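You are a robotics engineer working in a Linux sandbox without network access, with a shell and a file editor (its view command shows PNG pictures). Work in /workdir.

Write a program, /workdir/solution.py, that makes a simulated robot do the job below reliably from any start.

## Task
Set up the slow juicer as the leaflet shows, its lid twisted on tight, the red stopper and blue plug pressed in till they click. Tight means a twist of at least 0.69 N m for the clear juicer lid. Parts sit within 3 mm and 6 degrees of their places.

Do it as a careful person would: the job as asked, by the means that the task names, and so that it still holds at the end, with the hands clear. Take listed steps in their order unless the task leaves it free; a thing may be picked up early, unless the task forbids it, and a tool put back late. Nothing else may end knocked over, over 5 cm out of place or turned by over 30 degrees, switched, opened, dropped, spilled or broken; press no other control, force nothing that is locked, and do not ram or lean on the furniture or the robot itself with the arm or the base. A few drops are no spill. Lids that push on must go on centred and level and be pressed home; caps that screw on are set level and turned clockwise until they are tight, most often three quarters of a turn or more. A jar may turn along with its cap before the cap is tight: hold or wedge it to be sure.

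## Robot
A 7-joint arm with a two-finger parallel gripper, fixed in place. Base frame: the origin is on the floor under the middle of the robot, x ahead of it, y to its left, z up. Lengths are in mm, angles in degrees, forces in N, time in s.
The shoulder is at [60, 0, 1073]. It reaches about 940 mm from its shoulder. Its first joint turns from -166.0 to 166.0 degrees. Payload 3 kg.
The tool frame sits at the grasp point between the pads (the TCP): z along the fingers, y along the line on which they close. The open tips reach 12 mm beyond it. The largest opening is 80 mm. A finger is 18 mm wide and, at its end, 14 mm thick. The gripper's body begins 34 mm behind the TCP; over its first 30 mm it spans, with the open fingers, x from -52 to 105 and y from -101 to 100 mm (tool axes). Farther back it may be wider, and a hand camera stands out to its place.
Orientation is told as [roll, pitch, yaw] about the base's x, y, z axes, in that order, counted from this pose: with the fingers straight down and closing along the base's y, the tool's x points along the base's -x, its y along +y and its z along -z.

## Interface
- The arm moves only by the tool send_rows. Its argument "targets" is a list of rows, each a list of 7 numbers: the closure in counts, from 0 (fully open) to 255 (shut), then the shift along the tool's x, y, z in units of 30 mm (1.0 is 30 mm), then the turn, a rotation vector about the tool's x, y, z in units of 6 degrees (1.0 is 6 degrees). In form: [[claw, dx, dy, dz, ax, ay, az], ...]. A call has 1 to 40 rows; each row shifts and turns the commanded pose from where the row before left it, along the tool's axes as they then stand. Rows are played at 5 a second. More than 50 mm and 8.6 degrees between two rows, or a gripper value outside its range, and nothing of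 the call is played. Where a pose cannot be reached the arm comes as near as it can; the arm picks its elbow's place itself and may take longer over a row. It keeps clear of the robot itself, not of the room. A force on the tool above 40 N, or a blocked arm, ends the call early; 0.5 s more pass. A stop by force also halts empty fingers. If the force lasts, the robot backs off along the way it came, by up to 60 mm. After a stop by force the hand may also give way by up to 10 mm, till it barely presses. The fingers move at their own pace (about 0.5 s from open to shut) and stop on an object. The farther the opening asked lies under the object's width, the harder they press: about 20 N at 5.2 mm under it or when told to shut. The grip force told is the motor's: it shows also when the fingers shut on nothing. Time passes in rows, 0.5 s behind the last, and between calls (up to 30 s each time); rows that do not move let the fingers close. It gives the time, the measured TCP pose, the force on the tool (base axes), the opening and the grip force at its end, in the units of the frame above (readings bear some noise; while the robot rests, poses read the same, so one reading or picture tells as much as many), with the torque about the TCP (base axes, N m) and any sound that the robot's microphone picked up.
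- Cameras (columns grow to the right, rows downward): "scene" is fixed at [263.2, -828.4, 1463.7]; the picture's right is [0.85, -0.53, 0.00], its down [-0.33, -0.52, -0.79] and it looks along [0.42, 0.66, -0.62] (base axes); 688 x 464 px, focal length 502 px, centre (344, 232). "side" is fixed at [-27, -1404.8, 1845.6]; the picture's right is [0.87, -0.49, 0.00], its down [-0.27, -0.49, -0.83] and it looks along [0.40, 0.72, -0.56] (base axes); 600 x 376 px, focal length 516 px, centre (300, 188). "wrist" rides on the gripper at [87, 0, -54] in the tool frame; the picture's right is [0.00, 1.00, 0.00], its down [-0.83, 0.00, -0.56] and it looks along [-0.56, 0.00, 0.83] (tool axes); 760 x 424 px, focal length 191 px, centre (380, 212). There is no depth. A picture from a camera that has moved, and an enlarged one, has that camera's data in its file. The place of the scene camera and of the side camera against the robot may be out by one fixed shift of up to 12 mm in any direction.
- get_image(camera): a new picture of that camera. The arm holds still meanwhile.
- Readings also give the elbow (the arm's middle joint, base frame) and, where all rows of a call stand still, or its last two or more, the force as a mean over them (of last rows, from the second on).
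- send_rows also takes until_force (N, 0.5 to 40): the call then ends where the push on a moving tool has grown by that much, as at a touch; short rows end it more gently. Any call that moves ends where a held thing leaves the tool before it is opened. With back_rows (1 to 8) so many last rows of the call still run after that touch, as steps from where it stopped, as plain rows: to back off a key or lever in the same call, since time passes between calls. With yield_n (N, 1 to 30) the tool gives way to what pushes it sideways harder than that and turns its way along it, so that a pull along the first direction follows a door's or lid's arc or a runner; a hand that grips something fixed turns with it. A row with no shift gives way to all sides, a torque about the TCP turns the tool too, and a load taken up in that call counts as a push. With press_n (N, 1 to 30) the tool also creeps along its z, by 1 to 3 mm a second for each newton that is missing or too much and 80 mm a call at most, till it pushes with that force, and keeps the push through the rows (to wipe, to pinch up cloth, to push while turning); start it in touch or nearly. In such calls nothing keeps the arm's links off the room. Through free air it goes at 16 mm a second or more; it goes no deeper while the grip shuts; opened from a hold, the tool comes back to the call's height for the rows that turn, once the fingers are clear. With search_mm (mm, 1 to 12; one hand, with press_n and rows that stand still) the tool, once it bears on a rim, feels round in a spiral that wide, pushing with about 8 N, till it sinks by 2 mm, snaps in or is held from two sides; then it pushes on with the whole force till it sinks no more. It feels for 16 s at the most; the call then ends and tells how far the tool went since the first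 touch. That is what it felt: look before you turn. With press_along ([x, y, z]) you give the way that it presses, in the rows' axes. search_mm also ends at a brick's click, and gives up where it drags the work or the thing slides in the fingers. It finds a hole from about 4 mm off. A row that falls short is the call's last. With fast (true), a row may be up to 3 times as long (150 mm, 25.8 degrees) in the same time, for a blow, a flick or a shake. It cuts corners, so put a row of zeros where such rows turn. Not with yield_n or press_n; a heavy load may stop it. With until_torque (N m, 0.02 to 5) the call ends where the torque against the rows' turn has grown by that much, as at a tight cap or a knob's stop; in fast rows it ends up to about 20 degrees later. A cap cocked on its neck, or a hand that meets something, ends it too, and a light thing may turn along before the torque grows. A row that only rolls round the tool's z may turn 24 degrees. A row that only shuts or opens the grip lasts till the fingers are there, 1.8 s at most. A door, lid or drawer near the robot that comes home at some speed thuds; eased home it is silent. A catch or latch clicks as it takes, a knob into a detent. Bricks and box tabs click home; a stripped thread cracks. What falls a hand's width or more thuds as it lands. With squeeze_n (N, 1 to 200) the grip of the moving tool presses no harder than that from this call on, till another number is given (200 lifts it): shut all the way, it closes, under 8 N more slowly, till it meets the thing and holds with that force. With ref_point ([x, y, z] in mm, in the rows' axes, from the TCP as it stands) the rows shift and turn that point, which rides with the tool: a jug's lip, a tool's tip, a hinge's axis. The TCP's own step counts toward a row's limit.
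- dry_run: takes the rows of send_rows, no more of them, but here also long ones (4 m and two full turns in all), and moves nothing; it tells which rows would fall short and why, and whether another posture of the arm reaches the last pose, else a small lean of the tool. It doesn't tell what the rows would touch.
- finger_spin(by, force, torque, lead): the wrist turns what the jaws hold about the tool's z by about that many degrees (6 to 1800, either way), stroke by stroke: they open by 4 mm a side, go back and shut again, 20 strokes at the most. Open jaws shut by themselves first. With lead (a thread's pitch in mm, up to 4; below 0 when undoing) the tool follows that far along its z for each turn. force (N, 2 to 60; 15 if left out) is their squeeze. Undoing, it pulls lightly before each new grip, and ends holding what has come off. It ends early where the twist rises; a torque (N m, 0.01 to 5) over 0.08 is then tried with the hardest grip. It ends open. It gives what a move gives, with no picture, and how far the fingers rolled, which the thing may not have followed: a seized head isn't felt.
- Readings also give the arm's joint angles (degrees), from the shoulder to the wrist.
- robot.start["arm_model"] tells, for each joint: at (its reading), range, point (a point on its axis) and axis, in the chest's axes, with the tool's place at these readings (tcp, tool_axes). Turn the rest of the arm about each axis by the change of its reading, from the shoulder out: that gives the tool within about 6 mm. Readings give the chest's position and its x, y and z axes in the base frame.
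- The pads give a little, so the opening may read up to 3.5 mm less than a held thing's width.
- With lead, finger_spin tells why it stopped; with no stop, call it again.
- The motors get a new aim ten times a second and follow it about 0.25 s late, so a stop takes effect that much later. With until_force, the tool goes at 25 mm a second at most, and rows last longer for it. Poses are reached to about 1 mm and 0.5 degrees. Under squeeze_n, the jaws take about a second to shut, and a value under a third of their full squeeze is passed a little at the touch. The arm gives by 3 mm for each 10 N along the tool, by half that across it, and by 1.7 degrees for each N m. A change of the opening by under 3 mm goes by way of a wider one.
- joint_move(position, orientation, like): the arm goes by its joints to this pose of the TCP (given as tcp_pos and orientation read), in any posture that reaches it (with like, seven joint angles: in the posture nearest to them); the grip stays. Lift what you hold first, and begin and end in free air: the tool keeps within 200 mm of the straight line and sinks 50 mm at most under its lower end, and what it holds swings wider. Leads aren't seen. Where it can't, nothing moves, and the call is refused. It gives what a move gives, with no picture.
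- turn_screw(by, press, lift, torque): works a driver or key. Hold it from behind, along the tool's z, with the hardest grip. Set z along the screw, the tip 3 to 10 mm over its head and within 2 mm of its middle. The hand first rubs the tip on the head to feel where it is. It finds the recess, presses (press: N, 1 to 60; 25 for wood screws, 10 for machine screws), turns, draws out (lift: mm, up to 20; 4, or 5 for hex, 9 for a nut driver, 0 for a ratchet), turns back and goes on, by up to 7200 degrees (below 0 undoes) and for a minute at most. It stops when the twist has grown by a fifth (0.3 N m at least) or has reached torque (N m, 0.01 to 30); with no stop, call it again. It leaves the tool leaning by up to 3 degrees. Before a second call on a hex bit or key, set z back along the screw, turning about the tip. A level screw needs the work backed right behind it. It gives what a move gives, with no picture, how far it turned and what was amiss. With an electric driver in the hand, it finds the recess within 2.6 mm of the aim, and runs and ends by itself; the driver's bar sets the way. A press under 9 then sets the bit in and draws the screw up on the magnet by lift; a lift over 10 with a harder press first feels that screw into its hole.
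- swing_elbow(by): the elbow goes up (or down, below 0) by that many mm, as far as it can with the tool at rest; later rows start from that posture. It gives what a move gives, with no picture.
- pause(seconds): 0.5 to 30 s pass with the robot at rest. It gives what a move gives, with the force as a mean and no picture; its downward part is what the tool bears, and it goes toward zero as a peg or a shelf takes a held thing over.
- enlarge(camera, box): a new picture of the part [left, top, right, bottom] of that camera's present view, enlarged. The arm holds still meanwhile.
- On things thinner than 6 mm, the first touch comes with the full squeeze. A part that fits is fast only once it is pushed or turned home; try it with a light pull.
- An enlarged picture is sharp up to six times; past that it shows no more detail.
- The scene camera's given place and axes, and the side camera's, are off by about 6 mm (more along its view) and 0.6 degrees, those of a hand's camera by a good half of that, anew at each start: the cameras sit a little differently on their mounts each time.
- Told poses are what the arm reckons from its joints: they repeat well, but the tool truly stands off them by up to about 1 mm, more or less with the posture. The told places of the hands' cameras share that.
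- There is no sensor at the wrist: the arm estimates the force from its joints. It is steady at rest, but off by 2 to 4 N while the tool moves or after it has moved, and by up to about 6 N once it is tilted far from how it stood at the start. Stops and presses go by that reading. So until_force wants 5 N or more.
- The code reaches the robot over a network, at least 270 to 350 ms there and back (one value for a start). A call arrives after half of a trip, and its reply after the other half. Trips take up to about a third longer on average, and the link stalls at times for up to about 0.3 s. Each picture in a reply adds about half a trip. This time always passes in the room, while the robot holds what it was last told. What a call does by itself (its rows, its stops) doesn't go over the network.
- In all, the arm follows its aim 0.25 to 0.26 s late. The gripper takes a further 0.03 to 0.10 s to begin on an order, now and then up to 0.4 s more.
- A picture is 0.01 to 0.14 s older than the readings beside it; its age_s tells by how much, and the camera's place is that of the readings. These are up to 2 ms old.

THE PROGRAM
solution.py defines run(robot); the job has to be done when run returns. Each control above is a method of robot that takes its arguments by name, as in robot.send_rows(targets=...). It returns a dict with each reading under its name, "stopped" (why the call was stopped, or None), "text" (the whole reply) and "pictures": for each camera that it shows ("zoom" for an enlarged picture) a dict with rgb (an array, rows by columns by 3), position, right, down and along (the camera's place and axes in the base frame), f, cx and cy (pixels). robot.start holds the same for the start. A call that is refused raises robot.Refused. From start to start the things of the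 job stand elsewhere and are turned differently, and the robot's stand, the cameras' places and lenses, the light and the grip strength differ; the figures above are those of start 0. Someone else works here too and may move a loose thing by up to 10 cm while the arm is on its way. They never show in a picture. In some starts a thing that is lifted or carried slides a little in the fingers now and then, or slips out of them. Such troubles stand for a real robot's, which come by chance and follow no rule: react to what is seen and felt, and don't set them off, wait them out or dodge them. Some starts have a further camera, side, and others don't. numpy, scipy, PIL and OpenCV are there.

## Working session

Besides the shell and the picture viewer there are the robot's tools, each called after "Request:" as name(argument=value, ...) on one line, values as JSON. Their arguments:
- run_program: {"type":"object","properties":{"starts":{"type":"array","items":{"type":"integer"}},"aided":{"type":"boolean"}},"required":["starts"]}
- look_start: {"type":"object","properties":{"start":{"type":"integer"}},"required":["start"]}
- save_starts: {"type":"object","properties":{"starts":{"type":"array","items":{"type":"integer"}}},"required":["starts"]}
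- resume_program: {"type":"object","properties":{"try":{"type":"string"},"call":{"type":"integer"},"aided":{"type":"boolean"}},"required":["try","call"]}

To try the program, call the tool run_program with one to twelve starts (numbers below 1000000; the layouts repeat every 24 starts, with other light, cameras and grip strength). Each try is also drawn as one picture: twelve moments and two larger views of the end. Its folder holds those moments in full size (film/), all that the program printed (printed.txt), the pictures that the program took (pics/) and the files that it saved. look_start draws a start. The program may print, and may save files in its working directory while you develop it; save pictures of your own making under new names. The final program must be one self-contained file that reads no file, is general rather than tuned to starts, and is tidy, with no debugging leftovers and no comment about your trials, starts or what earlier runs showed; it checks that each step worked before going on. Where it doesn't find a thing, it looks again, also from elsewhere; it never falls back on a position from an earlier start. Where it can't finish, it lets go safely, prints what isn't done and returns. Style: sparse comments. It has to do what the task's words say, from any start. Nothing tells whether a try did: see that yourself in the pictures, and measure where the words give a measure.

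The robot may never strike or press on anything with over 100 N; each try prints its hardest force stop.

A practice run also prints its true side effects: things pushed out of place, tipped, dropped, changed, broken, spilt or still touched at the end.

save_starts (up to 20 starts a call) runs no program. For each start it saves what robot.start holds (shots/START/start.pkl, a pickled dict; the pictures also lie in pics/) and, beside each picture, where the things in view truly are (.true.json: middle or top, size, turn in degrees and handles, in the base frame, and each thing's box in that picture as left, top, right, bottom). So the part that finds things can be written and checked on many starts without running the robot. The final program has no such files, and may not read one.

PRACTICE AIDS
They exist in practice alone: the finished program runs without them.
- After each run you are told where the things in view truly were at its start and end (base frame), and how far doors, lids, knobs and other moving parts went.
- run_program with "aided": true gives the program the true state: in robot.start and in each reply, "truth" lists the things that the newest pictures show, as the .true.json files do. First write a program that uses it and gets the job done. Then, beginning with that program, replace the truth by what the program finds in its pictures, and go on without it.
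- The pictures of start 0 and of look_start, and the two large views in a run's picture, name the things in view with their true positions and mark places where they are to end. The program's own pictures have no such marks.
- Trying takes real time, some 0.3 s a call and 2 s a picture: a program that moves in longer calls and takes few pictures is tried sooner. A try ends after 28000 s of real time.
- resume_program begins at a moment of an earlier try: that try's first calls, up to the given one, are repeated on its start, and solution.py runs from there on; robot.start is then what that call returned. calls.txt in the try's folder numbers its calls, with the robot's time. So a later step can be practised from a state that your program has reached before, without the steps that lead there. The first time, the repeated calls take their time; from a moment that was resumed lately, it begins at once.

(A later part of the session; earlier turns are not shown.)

View /workdir/pics/a.png

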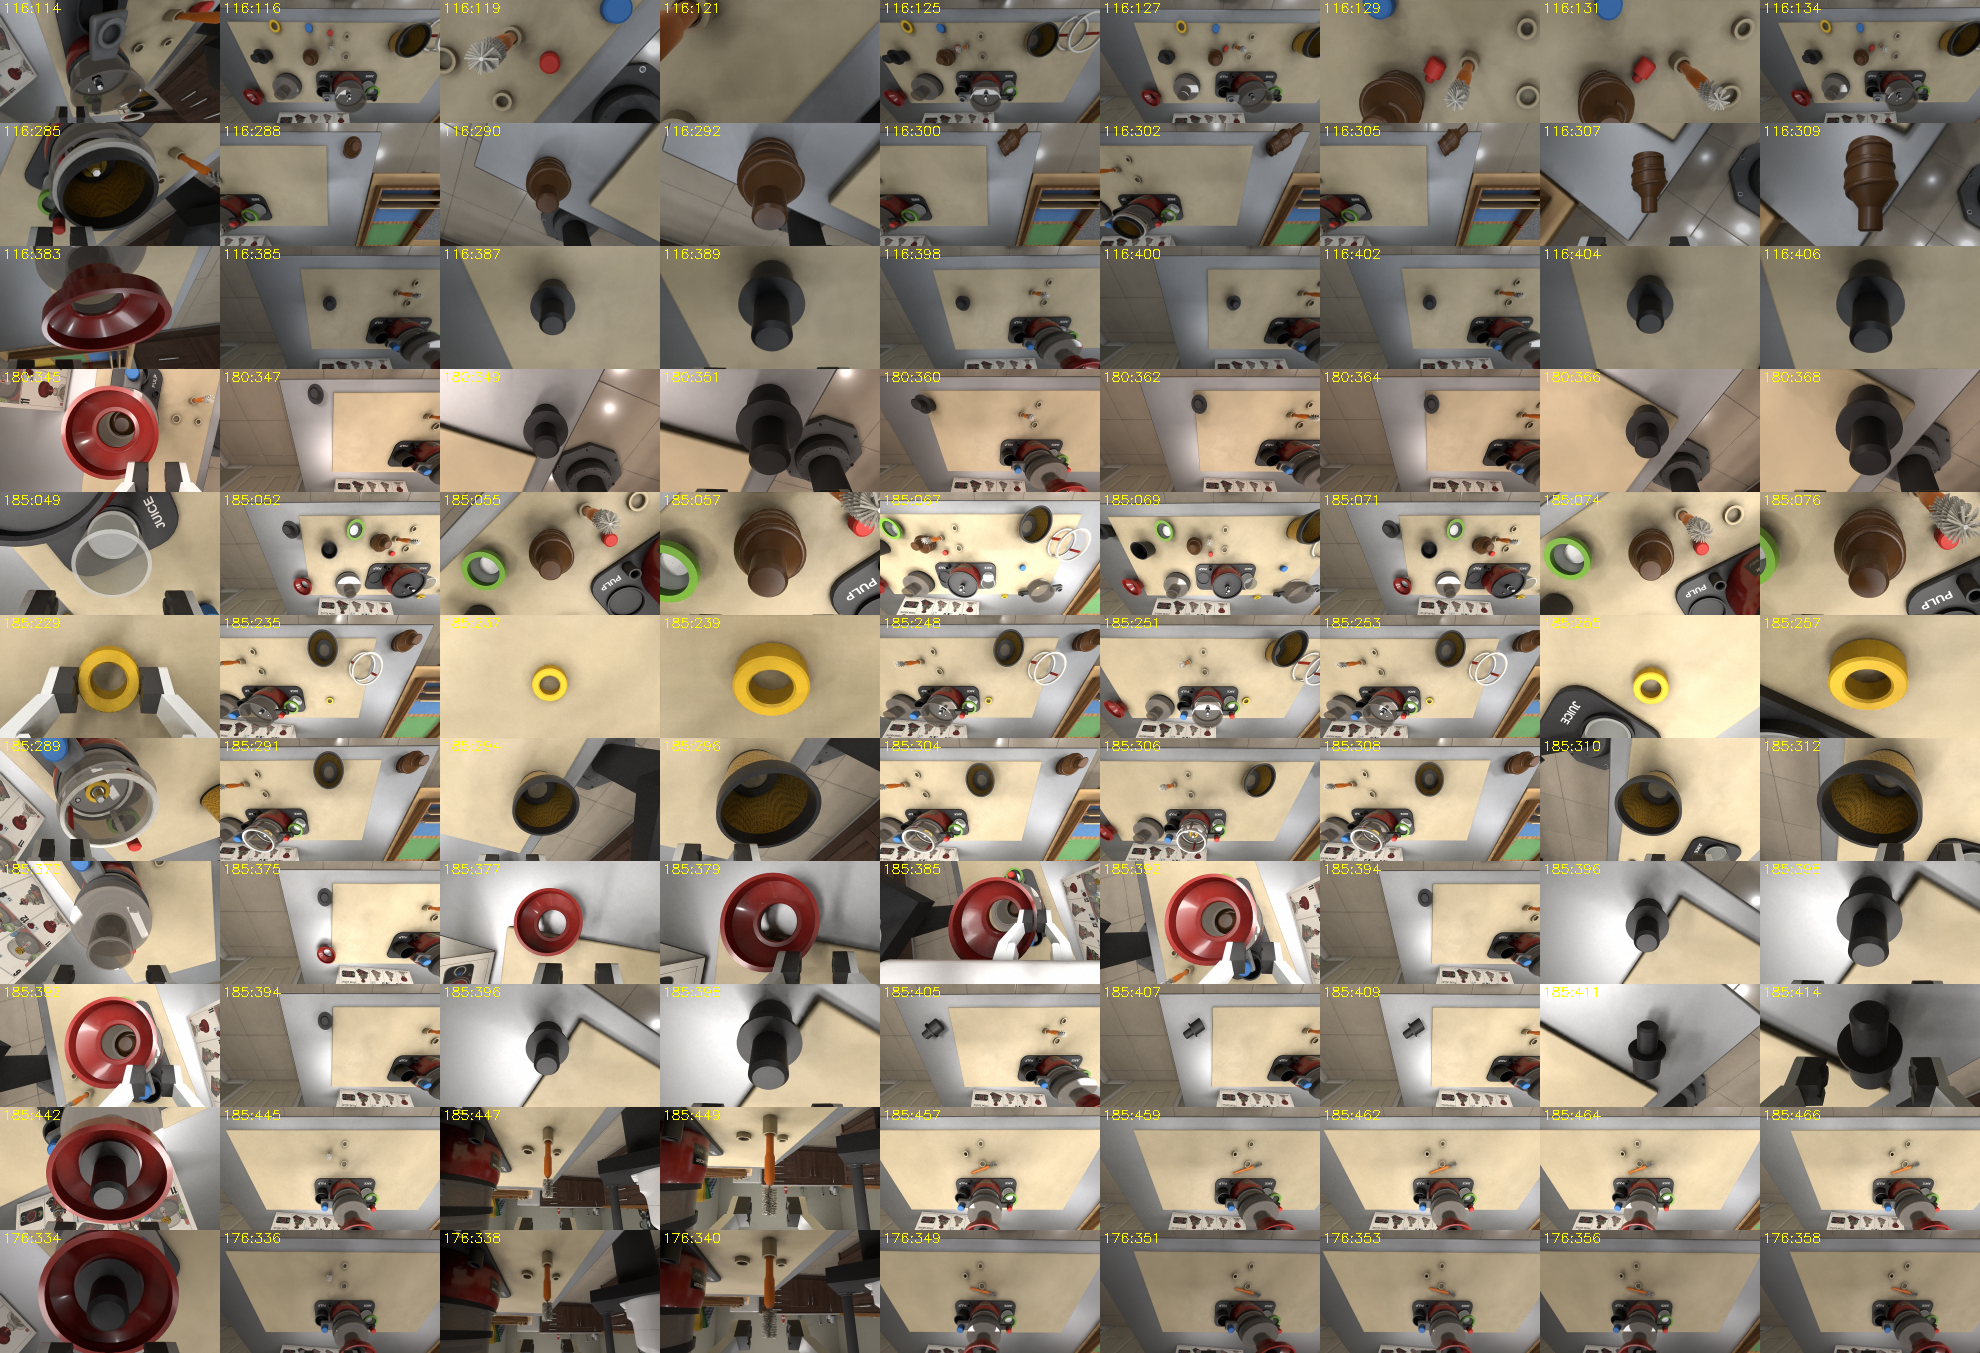

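Request:
run_program(starts=[197,198,199,200,201])

```text
start 197: the program ran to its end; ended at 713 s after 315 calls; force stops 0; side effects: none; picture: runs/073_start197/film.png
truly, at the start (base frame, mm): clear juice beaker middle [418.0, 421.0, 791.0], turned -45.0 degrees; black pulp beaker middle [867.0, 54.0, 779.0], turned 83.0 degrees; green froth sieve middle [667.0, 179.0, 776.0], turned -45.0 degrees; clear juicing drum middle [511.0, 736.0, 787.0], turned 15.0 degrees; yellow shaft seal middle [594.0, 257.0, 768.0], turned 30.0 degrees; white wiper frame middle [211.0, 602.0, 794.0], turned -63.0 degrees; gold strainer basket middle [327.0, 472.0, 800.0], turned -54.0 degrees; brown auger middle [629.0, 105.0, 805.0], turned 171.0 degrees; red hopper middle [895.0, 211.0, 783.0], turned -114.0 degrees; black pusher middle [767.0, 115.0, 801.0], turned -95.0 degrees; orange cleaning brush middle [550.0, 281.0, 818.0], turned -45.0 degrees; clear juicer lid middle [796.0, 304.0, 810.0], turned -45.0 degrees; red spout stopper middle [436.0, 536.0, 774.0], turned -158.0 degrees; blue pulp plug middle [718.0, 240.0, 774.0], turned -112.0 degrees; beige prep board middle [571.0, 402.0, 767.0], turned -45.0 degrees; juicer motor base middle [614.0, 444.0, 820.0], turned -45.0 degrees
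truly, at the end (base frame, mm): clear juice beaker middle [542.0, 516.0, 799.0], turned 125.0 degrees; black pulp beaker middle [686.0, 373.0, 799.0], turned -138.0 degrees; green froth sieve middle [543.0, 517.0, 824.0], turned -95.0 degrees; clear juicing drum middle [613.0, 445.0, 870.0], turned -46.0 degrees; yellow shaft seal middle [614.0, 444.0, 854.0], turned 161.0 degrees; white wiper frame middle [614.0, 444.0, 880.0], turned 134.0 degrees; gold strainer basket middle [614.0, 444.0, 886.0], turned 146.0 degrees; brown auger middle [614.0, 444.0, 903.0], turned -157.0 degrees; red hopper middle [613.0, 444.0, 991.0], turned -113.0 degrees; black pusher middle [613.0, 444.0, 989.0], turned 145.0 degrees; orange cleaning brush middle [624.0, 358.0, 826.0], turned -65.0 degrees; clear juicer lid middle [613.0, 444.0, 936.0], turned -36.0 degrees; red spout stopper middle [553.0, 508.0, 888.0], turned 121.0 degrees; blue pulp plug middle [673.0, 382.0, 888.0], turned -35.0 degrees; juicer motor base middle [614.0, 444.0, 820.0], turned -45.0 degrees; beige prep board middle [571.0, 402.0, 767.0], turned -45.0 degrees
The juicer is set up.

start 198: the program ran to its end; ended at 782 s after 319 calls; force stops 0; side effects: none; picture: runs/073_start198/film.png
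truly, at the start (base frame, mm): clear juice beaker middle [286.0, 610.0, 791.0], turned 106.0 degrees; black pulp beaker middle [694.0, -30.0, 791.0], turned 48.0 degrees; green froth sieve middle [917.0, 22.0, 764.0], turned 132.0 degrees; clear juicing drum middle [450.0, 674.0, 790.0], turned 41.0 degrees; yellow shaft seal middle [648.0, 98.0, 768.0], turned -111.0 degrees; white wiper frame middle [204.0, 491.0, 794.0], turned -134.0 degrees; gold strainer basket middle [350.0, 432.0, 800.0], turned -45.0 degrees; brown auger middle [583.0, 161.0, 805.0], turned 153.0 degrees; red hopper middle [882.0, 126.0, 783.0], turned -45.0 degrees; black pusher middle [800.0, 8.0, 801.0], turned 118.0 degrees; orange cleaning brush middle [550.0, 211.0, 818.0], turned -45.0 degrees; clear juicer lid middle [740.0, 177.0, 810.0], turned -47.0 degrees; red spout stopper middle [402.0, 277.0, 774.0], turned 35.0 degrees; blue pulp plug middle [619.0, 232.0, 774.0], turned -155.0 degrees; juicer motor base middle [614.0, 373.0, 820.0], turned -45.0 degrees
truly, at the end (base frame, mm): clear juice beaker middle [543.0, 446.0, 799.0], turned -24.0 degrees; black pulp beaker middle [686.0, 302.0, 799.0], turned 40.0 degrees; green froth sieve middle [542.0, 446.0, 824.0], turned 110.0 degrees; clear juicing drum middle [614.0, 374.0, 870.0], turned -44.0 degrees; yellow shaft seal middle [614.0, 373.0, 854.0], turned 39.0 degrees; white wiper frame middle [614.0, 373.0, 880.0], turned 136.0 degrees; gold strainer basket middle [615.0, 373.0, 886.0], turned 146.0 degrees; brown auger middle [614.0, 373.0, 903.0], turned -98.0 degrees; red hopper middle [615.0, 373.0, 991.0], turned -126.0 degrees; black pusher middle [614.0, 374.0, 989.0], turned 108.0 degrees; orange cleaning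 brush middle [624.0, 287.0, 826.0], turned -55.0 degrees; clear juicer lid middle [614.0, 373.0, 936.0], turned -135.0 degrees; red spout stopper middle [551.0, 435.0, 888.0], turned 86.0 degrees; blue pulp plug middle [676.0, 314.0, 889.0], turned -86.0 degrees; juicer motor base middle [614.0, 373.0, 820.0], turned -45.0 degrees; beige prep board middle [571.0, 331.0, 767.0], turned -45.0 degrees
The juicer is set up.

start 199: the program ran to its end; ended at 759 s after 330 calls; force stops 0; side effects: none; picture: runs/073_start199/film.png
truly, at the start (base frame, mm): clear juice beaker middle [619.0, 479.0, 786.0], turned -33.0 degrees; black pulp beaker middle [901.0, -72.0, 779.0], turned -4.0 degrees; green froth sieve middle [571.0, 22.0, 776.0], turned 45.0 degrees; clear juicing drum middle [388.0, 583.0, 790.0], turned -148.0 degrees; yellow shaft seal middle [430.0, 181.0, 768.0], turned -103.0 degrees; white wiper frame middle [186.0, 486.0, 792.0], turned 95.0 degrees; gold strainer basket middle [310.0, 350.0, 800.0], turned 159.0 degrees; brown auger middle [721.0, -57.0, 805.0], turned 22.0 degrees; red hopper middle [813.0, -8.0, 783.0], turned 138.0 degrees; black pusher middle [928.0, 82.0, 801.0], turned 49.0 degrees; orange cleaning brush middle [550.0, 140.0, 818.0], turned -45.0 degrees; clear juicer lid middle [796.0, 163.0, 810.0], turned -45.0 degrees; red spout stopper middle [706.0, 124.0, 774.0], turned 162.0 degrees; blue pulp plug middle [681.0, 388.0, 774.0], turned -17.0 degrees; beige prep board middle [571.0, 260.0, 767.0], turned -45.0 degrees; juicer motor base middle [614.0, 303.0, 820.0], turned -45.0 degrees
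truly, at the end (base frame, mm): clear juice beaker middle [543.0, 375.0, 799.0], turned -133.0 degrees; black pulp beaker middle [686.0, 231.0, 799.0], turned 166.0 degrees; green froth sieve middle [544.0, 374.0, 824.0], turned 45.0 degrees; clear juicing drum middle [613.0, 303.0, 870.0], turned -46.0 degrees; yellow shaft seal middle [614.0, 302.0, 854.0], turned 9.0 degrees; white wiper frame middle [615.0, 303.0, 880.0], turned 136.0 degrees; gold strainer basket middle [615.0, 303.0, 886.0], turned -9.0 degrees; brown auger middle [614.0, 302.0, 903.0], turned 78.0 degrees; red hopper middle [614.0, 302.0, 991.0], turned -103.0 degrees; black pusher middle [614.0, 302.0, 989.0], turned 137.0 degrees; orange cleaning brush middle [623.0, 216.0, 826.0], turned -55.0 degrees; clear juicer lid middle [614.0, 303.0, 936.0], turned -125.0 degrees; red spout stopper middle [553.0, 366.0, 888.0], turned -119.0 degrees; blue pulp plug middle [673.0, 241.0, 889.0], turned -99.0 degrees; juicer motor base middle [614.0, 303.0, 820.0], turned -45.0 degrees; beige prep board middle [571.0, 260.0, 767.0], turned -45.0 degrees
The juicer is set up.

start 200: the program ran to its end; ended at 781 s after 343 calls; force stops 0; side effects: none; picture: runs/073_start200/film.png
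truly, at the start (base frame, mm): clear juice beaker middle [369.0, 310.0, 791.0], turned -172.0 degrees; black pulp beaker middle [590.0, 50.0, 787.0], turned -92.0 degrees; green froth sieve middle [699.0, 5.0, 776.0], turned 66.0 degrees; clear juicing drum middle [486.0, 618.0, 790.0], turned 19.0 degrees; yellow shaft seal middle [436.0, 392.0, 768.0], turned 8.0 degrees; white wiper frame middle [233.0, 479.0, 794.0], turned 125.0 degrees; gold strainer basket middle [350.0, 432.0, 800.0], turned -45.0 degrees; brown auger middle [475.0, 192.0, 805.0], turned 90.0 degrees; red hopper middle [891.0, 17.0, 777.0], turned -61.0 degrees; black pusher middle [557.0, 140.0, 801.0], turned -124.0 degrees; orange cleaning brush middle [550.0, 211.0, 818.0], turned -45.0 degrees; clear juicer lid middle [794.0, 199.0, 810.0], turned 50.0 degrees; red spout stopper middle [531.0, 248.0, 774.0], turned 50.0 degrees; blue pulp plug middle [527.0, 322.0, 774.0], turned 41.0 degrees
truly, at the end (base frame, mm): clear juice beaker middle [542.0, 445.0, 799.0], turned -132.0 degrees; black pulp beaker middle [685.0, 301.0, 799.0], turned -145.0 degrees; green froth sieve middle [543.0, 445.0, 824.0], turned 3.0 degrees; clear juicing drum middle [613.0, 374.0, 870.0], turned -44.0 degrees; yellow shaft seal middle [614.0, 373.0, 854.0], turned -30.0 degrees; white wiper frame middle [615.0, 374.0, 880.0], turned 137.0 degrees; gold strainer basket middle [615.0, 374.0, 886.0], turned 147.0 degrees; brown auger middle [614.0, 373.0, 903.0], turned -168.0 degrees; red hopper middle [615.0, 374.0, 991.0], turned 82.0 degrees; black pusher middle [614.0, 373.0, 989.0], turned 107.0 degrees; orange cleaning brush middle [624.0, 287.0, 826.0], turned -96.0 degrees; clear juicer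 lid middle [614.0, 373.0, 936.0], turned -159.0 degrees; red spout stopper middle [550.0, 434.0, 888.0], turned 111.0 degrees; blue pulp plug middle [676.0, 314.0, 888.0], turned 122.0 degrees; juicer motor base middle [614.0, 373.0, 820.0], turned -45.0 degrees; beige prep board middle [571.0, 331.0, 767.0], turned -45.0 degrees
The juicer is set up.

start 201: the program ran to its end; ended at 653 s after 307 calls; force stops 0; side effects: none; picture: runs/073_start201/film.png
truly, at the start (base frame, mm): clear juice beaker middle [332.0, 449.0, 791.0], turned -63.0 degrees; black pulp beaker middle [805.0, -29.0, 791.0], turned -88.0 degrees; green froth sieve middle [857.0, -124.0, 764.0], turned -155.0 degrees; clear juicing drum middle [492.0, 578.0, 790.0], turned -69.0 degrees; yellow shaft seal middle [502.0, 96.0, 768.0], turned -14.0 degrees; white wiper frame middle [192.0, 474.0, 794.0], turned 158.0 degrees; gold strainer basket middle [317.0, 317.0, 800.0], turned -131.0 degrees; brown auger middle [387.0, 206.0, 805.0], turned 156.0 degrees; red hopper middle [882.0, 55.0, 783.0], turned -45.0 degrees; black pusher middle [957.0, -8.0, 789.0], turned 34.0 degrees; orange cleaning brush middle [550.0, 140.0, 818.0], turned -45.0 degrees; clear juicer lid middle [796.0, 163.0, 810.0], turned -45.0 degrees; red spout stopper middle [415.0, 383.0, 774.0], turned 129.0 degrees; blue pulp plug middle [589.0, -23.0, 762.0], turned -65.0 degrees; beige prep board middle [571.0, 260.0, 767.0], turned -45.0 degrees; juicer motor base middle [614.0, 303.0, 820.0], turned -45.0 degrees
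truly, at the end (base frame, mm): clear juice beaker middle [542.0, 375.0, 799.0], turned -2.0 degrees; black pulp beaker middle [686.0, 231.0, 799.0], turned -48.0 degrees; green froth sieve middle [542.0, 375.0, 824.0], turned -165.0 degrees; clear juicing drum middle [613.0, 304.0, 870.0], turned -46.0 degrees; yellow shaft seal middle [614.0, 303.0, 854.0], turned -102.0 degrees; white wiper frame middle [614.0, 302.0, 880.0], turned 136.0 degrees; gold strainer basket middle [614.0, 303.0, 886.0], turned 29.0 degrees; brown auger middle [614.0, 303.0, 903.0], turned 69.0 degrees; red hopper middle [614.0, 303.0, 991.0], turned -45.0 degrees; black pusher middle [614.0, 303.0, 989.0], turned -35.0 degrees; orange cleaning brush middle [624.0, 216.0, 826.0], turned -95.0 degrees; clear juicer lid middle [613.0, 303.0, 936.0], turned 125.0 degrees; red spout stopper middle [552.0, 366.0, 888.0], turned 49.0 degrees; blue pulp plug middle [673.0, 242.0, 889.0], turned -156.0 degrees; juicer motor base middle [614.0, 303.0, 820.0], turned -45.0 degrees; beige prep board middle [571.0, 260.0, 767.0], turned -45.0 degrees
The juicer is set up.
```

```bash
cd /workdir; cmp solution.py dev/keep/solution_072.py && echo same; for s in 197 198 199 200 201; do d=runs/073_start$s; echo "== $s: $(ls $d | tr '\n' ' ')"; echo "click $(grep -ci click $d/calls.txt) thud $(grep -ci thud $d/calls.txt)"; grep -i "until_torque" $d/calls.txt | tail -2 | cut -c1-300; done; grep -n -i "TIGHT\|until_torque" solution.py | head -20
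```

```text
same
== 197: calls.txt film film.png pics printed.txt solution.py 
click 0 thud 0
== 198: calls.txt film film.png pics printed.txt solution.py 
click 0 thud 0
== 199: calls.txt film film.png pics printed.txt solution.py 
click 0 thud 0
== 200: calls.txt film film.png pics printed.txt solution.py 
click 0 thud 0
== 201: calls.txt film film.png pics printed.txt solution.py 
click 0 thud 0
1056:    and first meets that entry mm higher. Its fits score about usual. A tight part is let go proud mm over its seat
1736:        self.tries, self.lid_tight = dict.fromkeys(PARTS, 0), False
1827:            arm.follow(turns, press_n=7, press_along=[float(v) for v in -arm.tool[2, :3]], until_torque=0.25)
1833:        """Brings a tight part to the mouth of its seat, as a push through the grip would cock it or tip the drum."""
1914:            self.tighten_lid()
1917:    def tighten_lid(self):
1928:            arm.play([(0, 0, 0.02 * step, 0, 0, step)] * rows, until_torque=torque)
1929:            self.lid_tight = "torque" in str(arm.reply["stopped"])
1930:            if self.lid_tight and step > 5:
1934:            if self.lid_tight:
1937:        self.lid_tight &= self.see_seated("lid", moved(lid, -LID_TRAVEL * EZ), 5)
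2012:        print("The juicer is set up." if job.lid_tight else "Not done: the lid did not get tight; all else is set up.")
```

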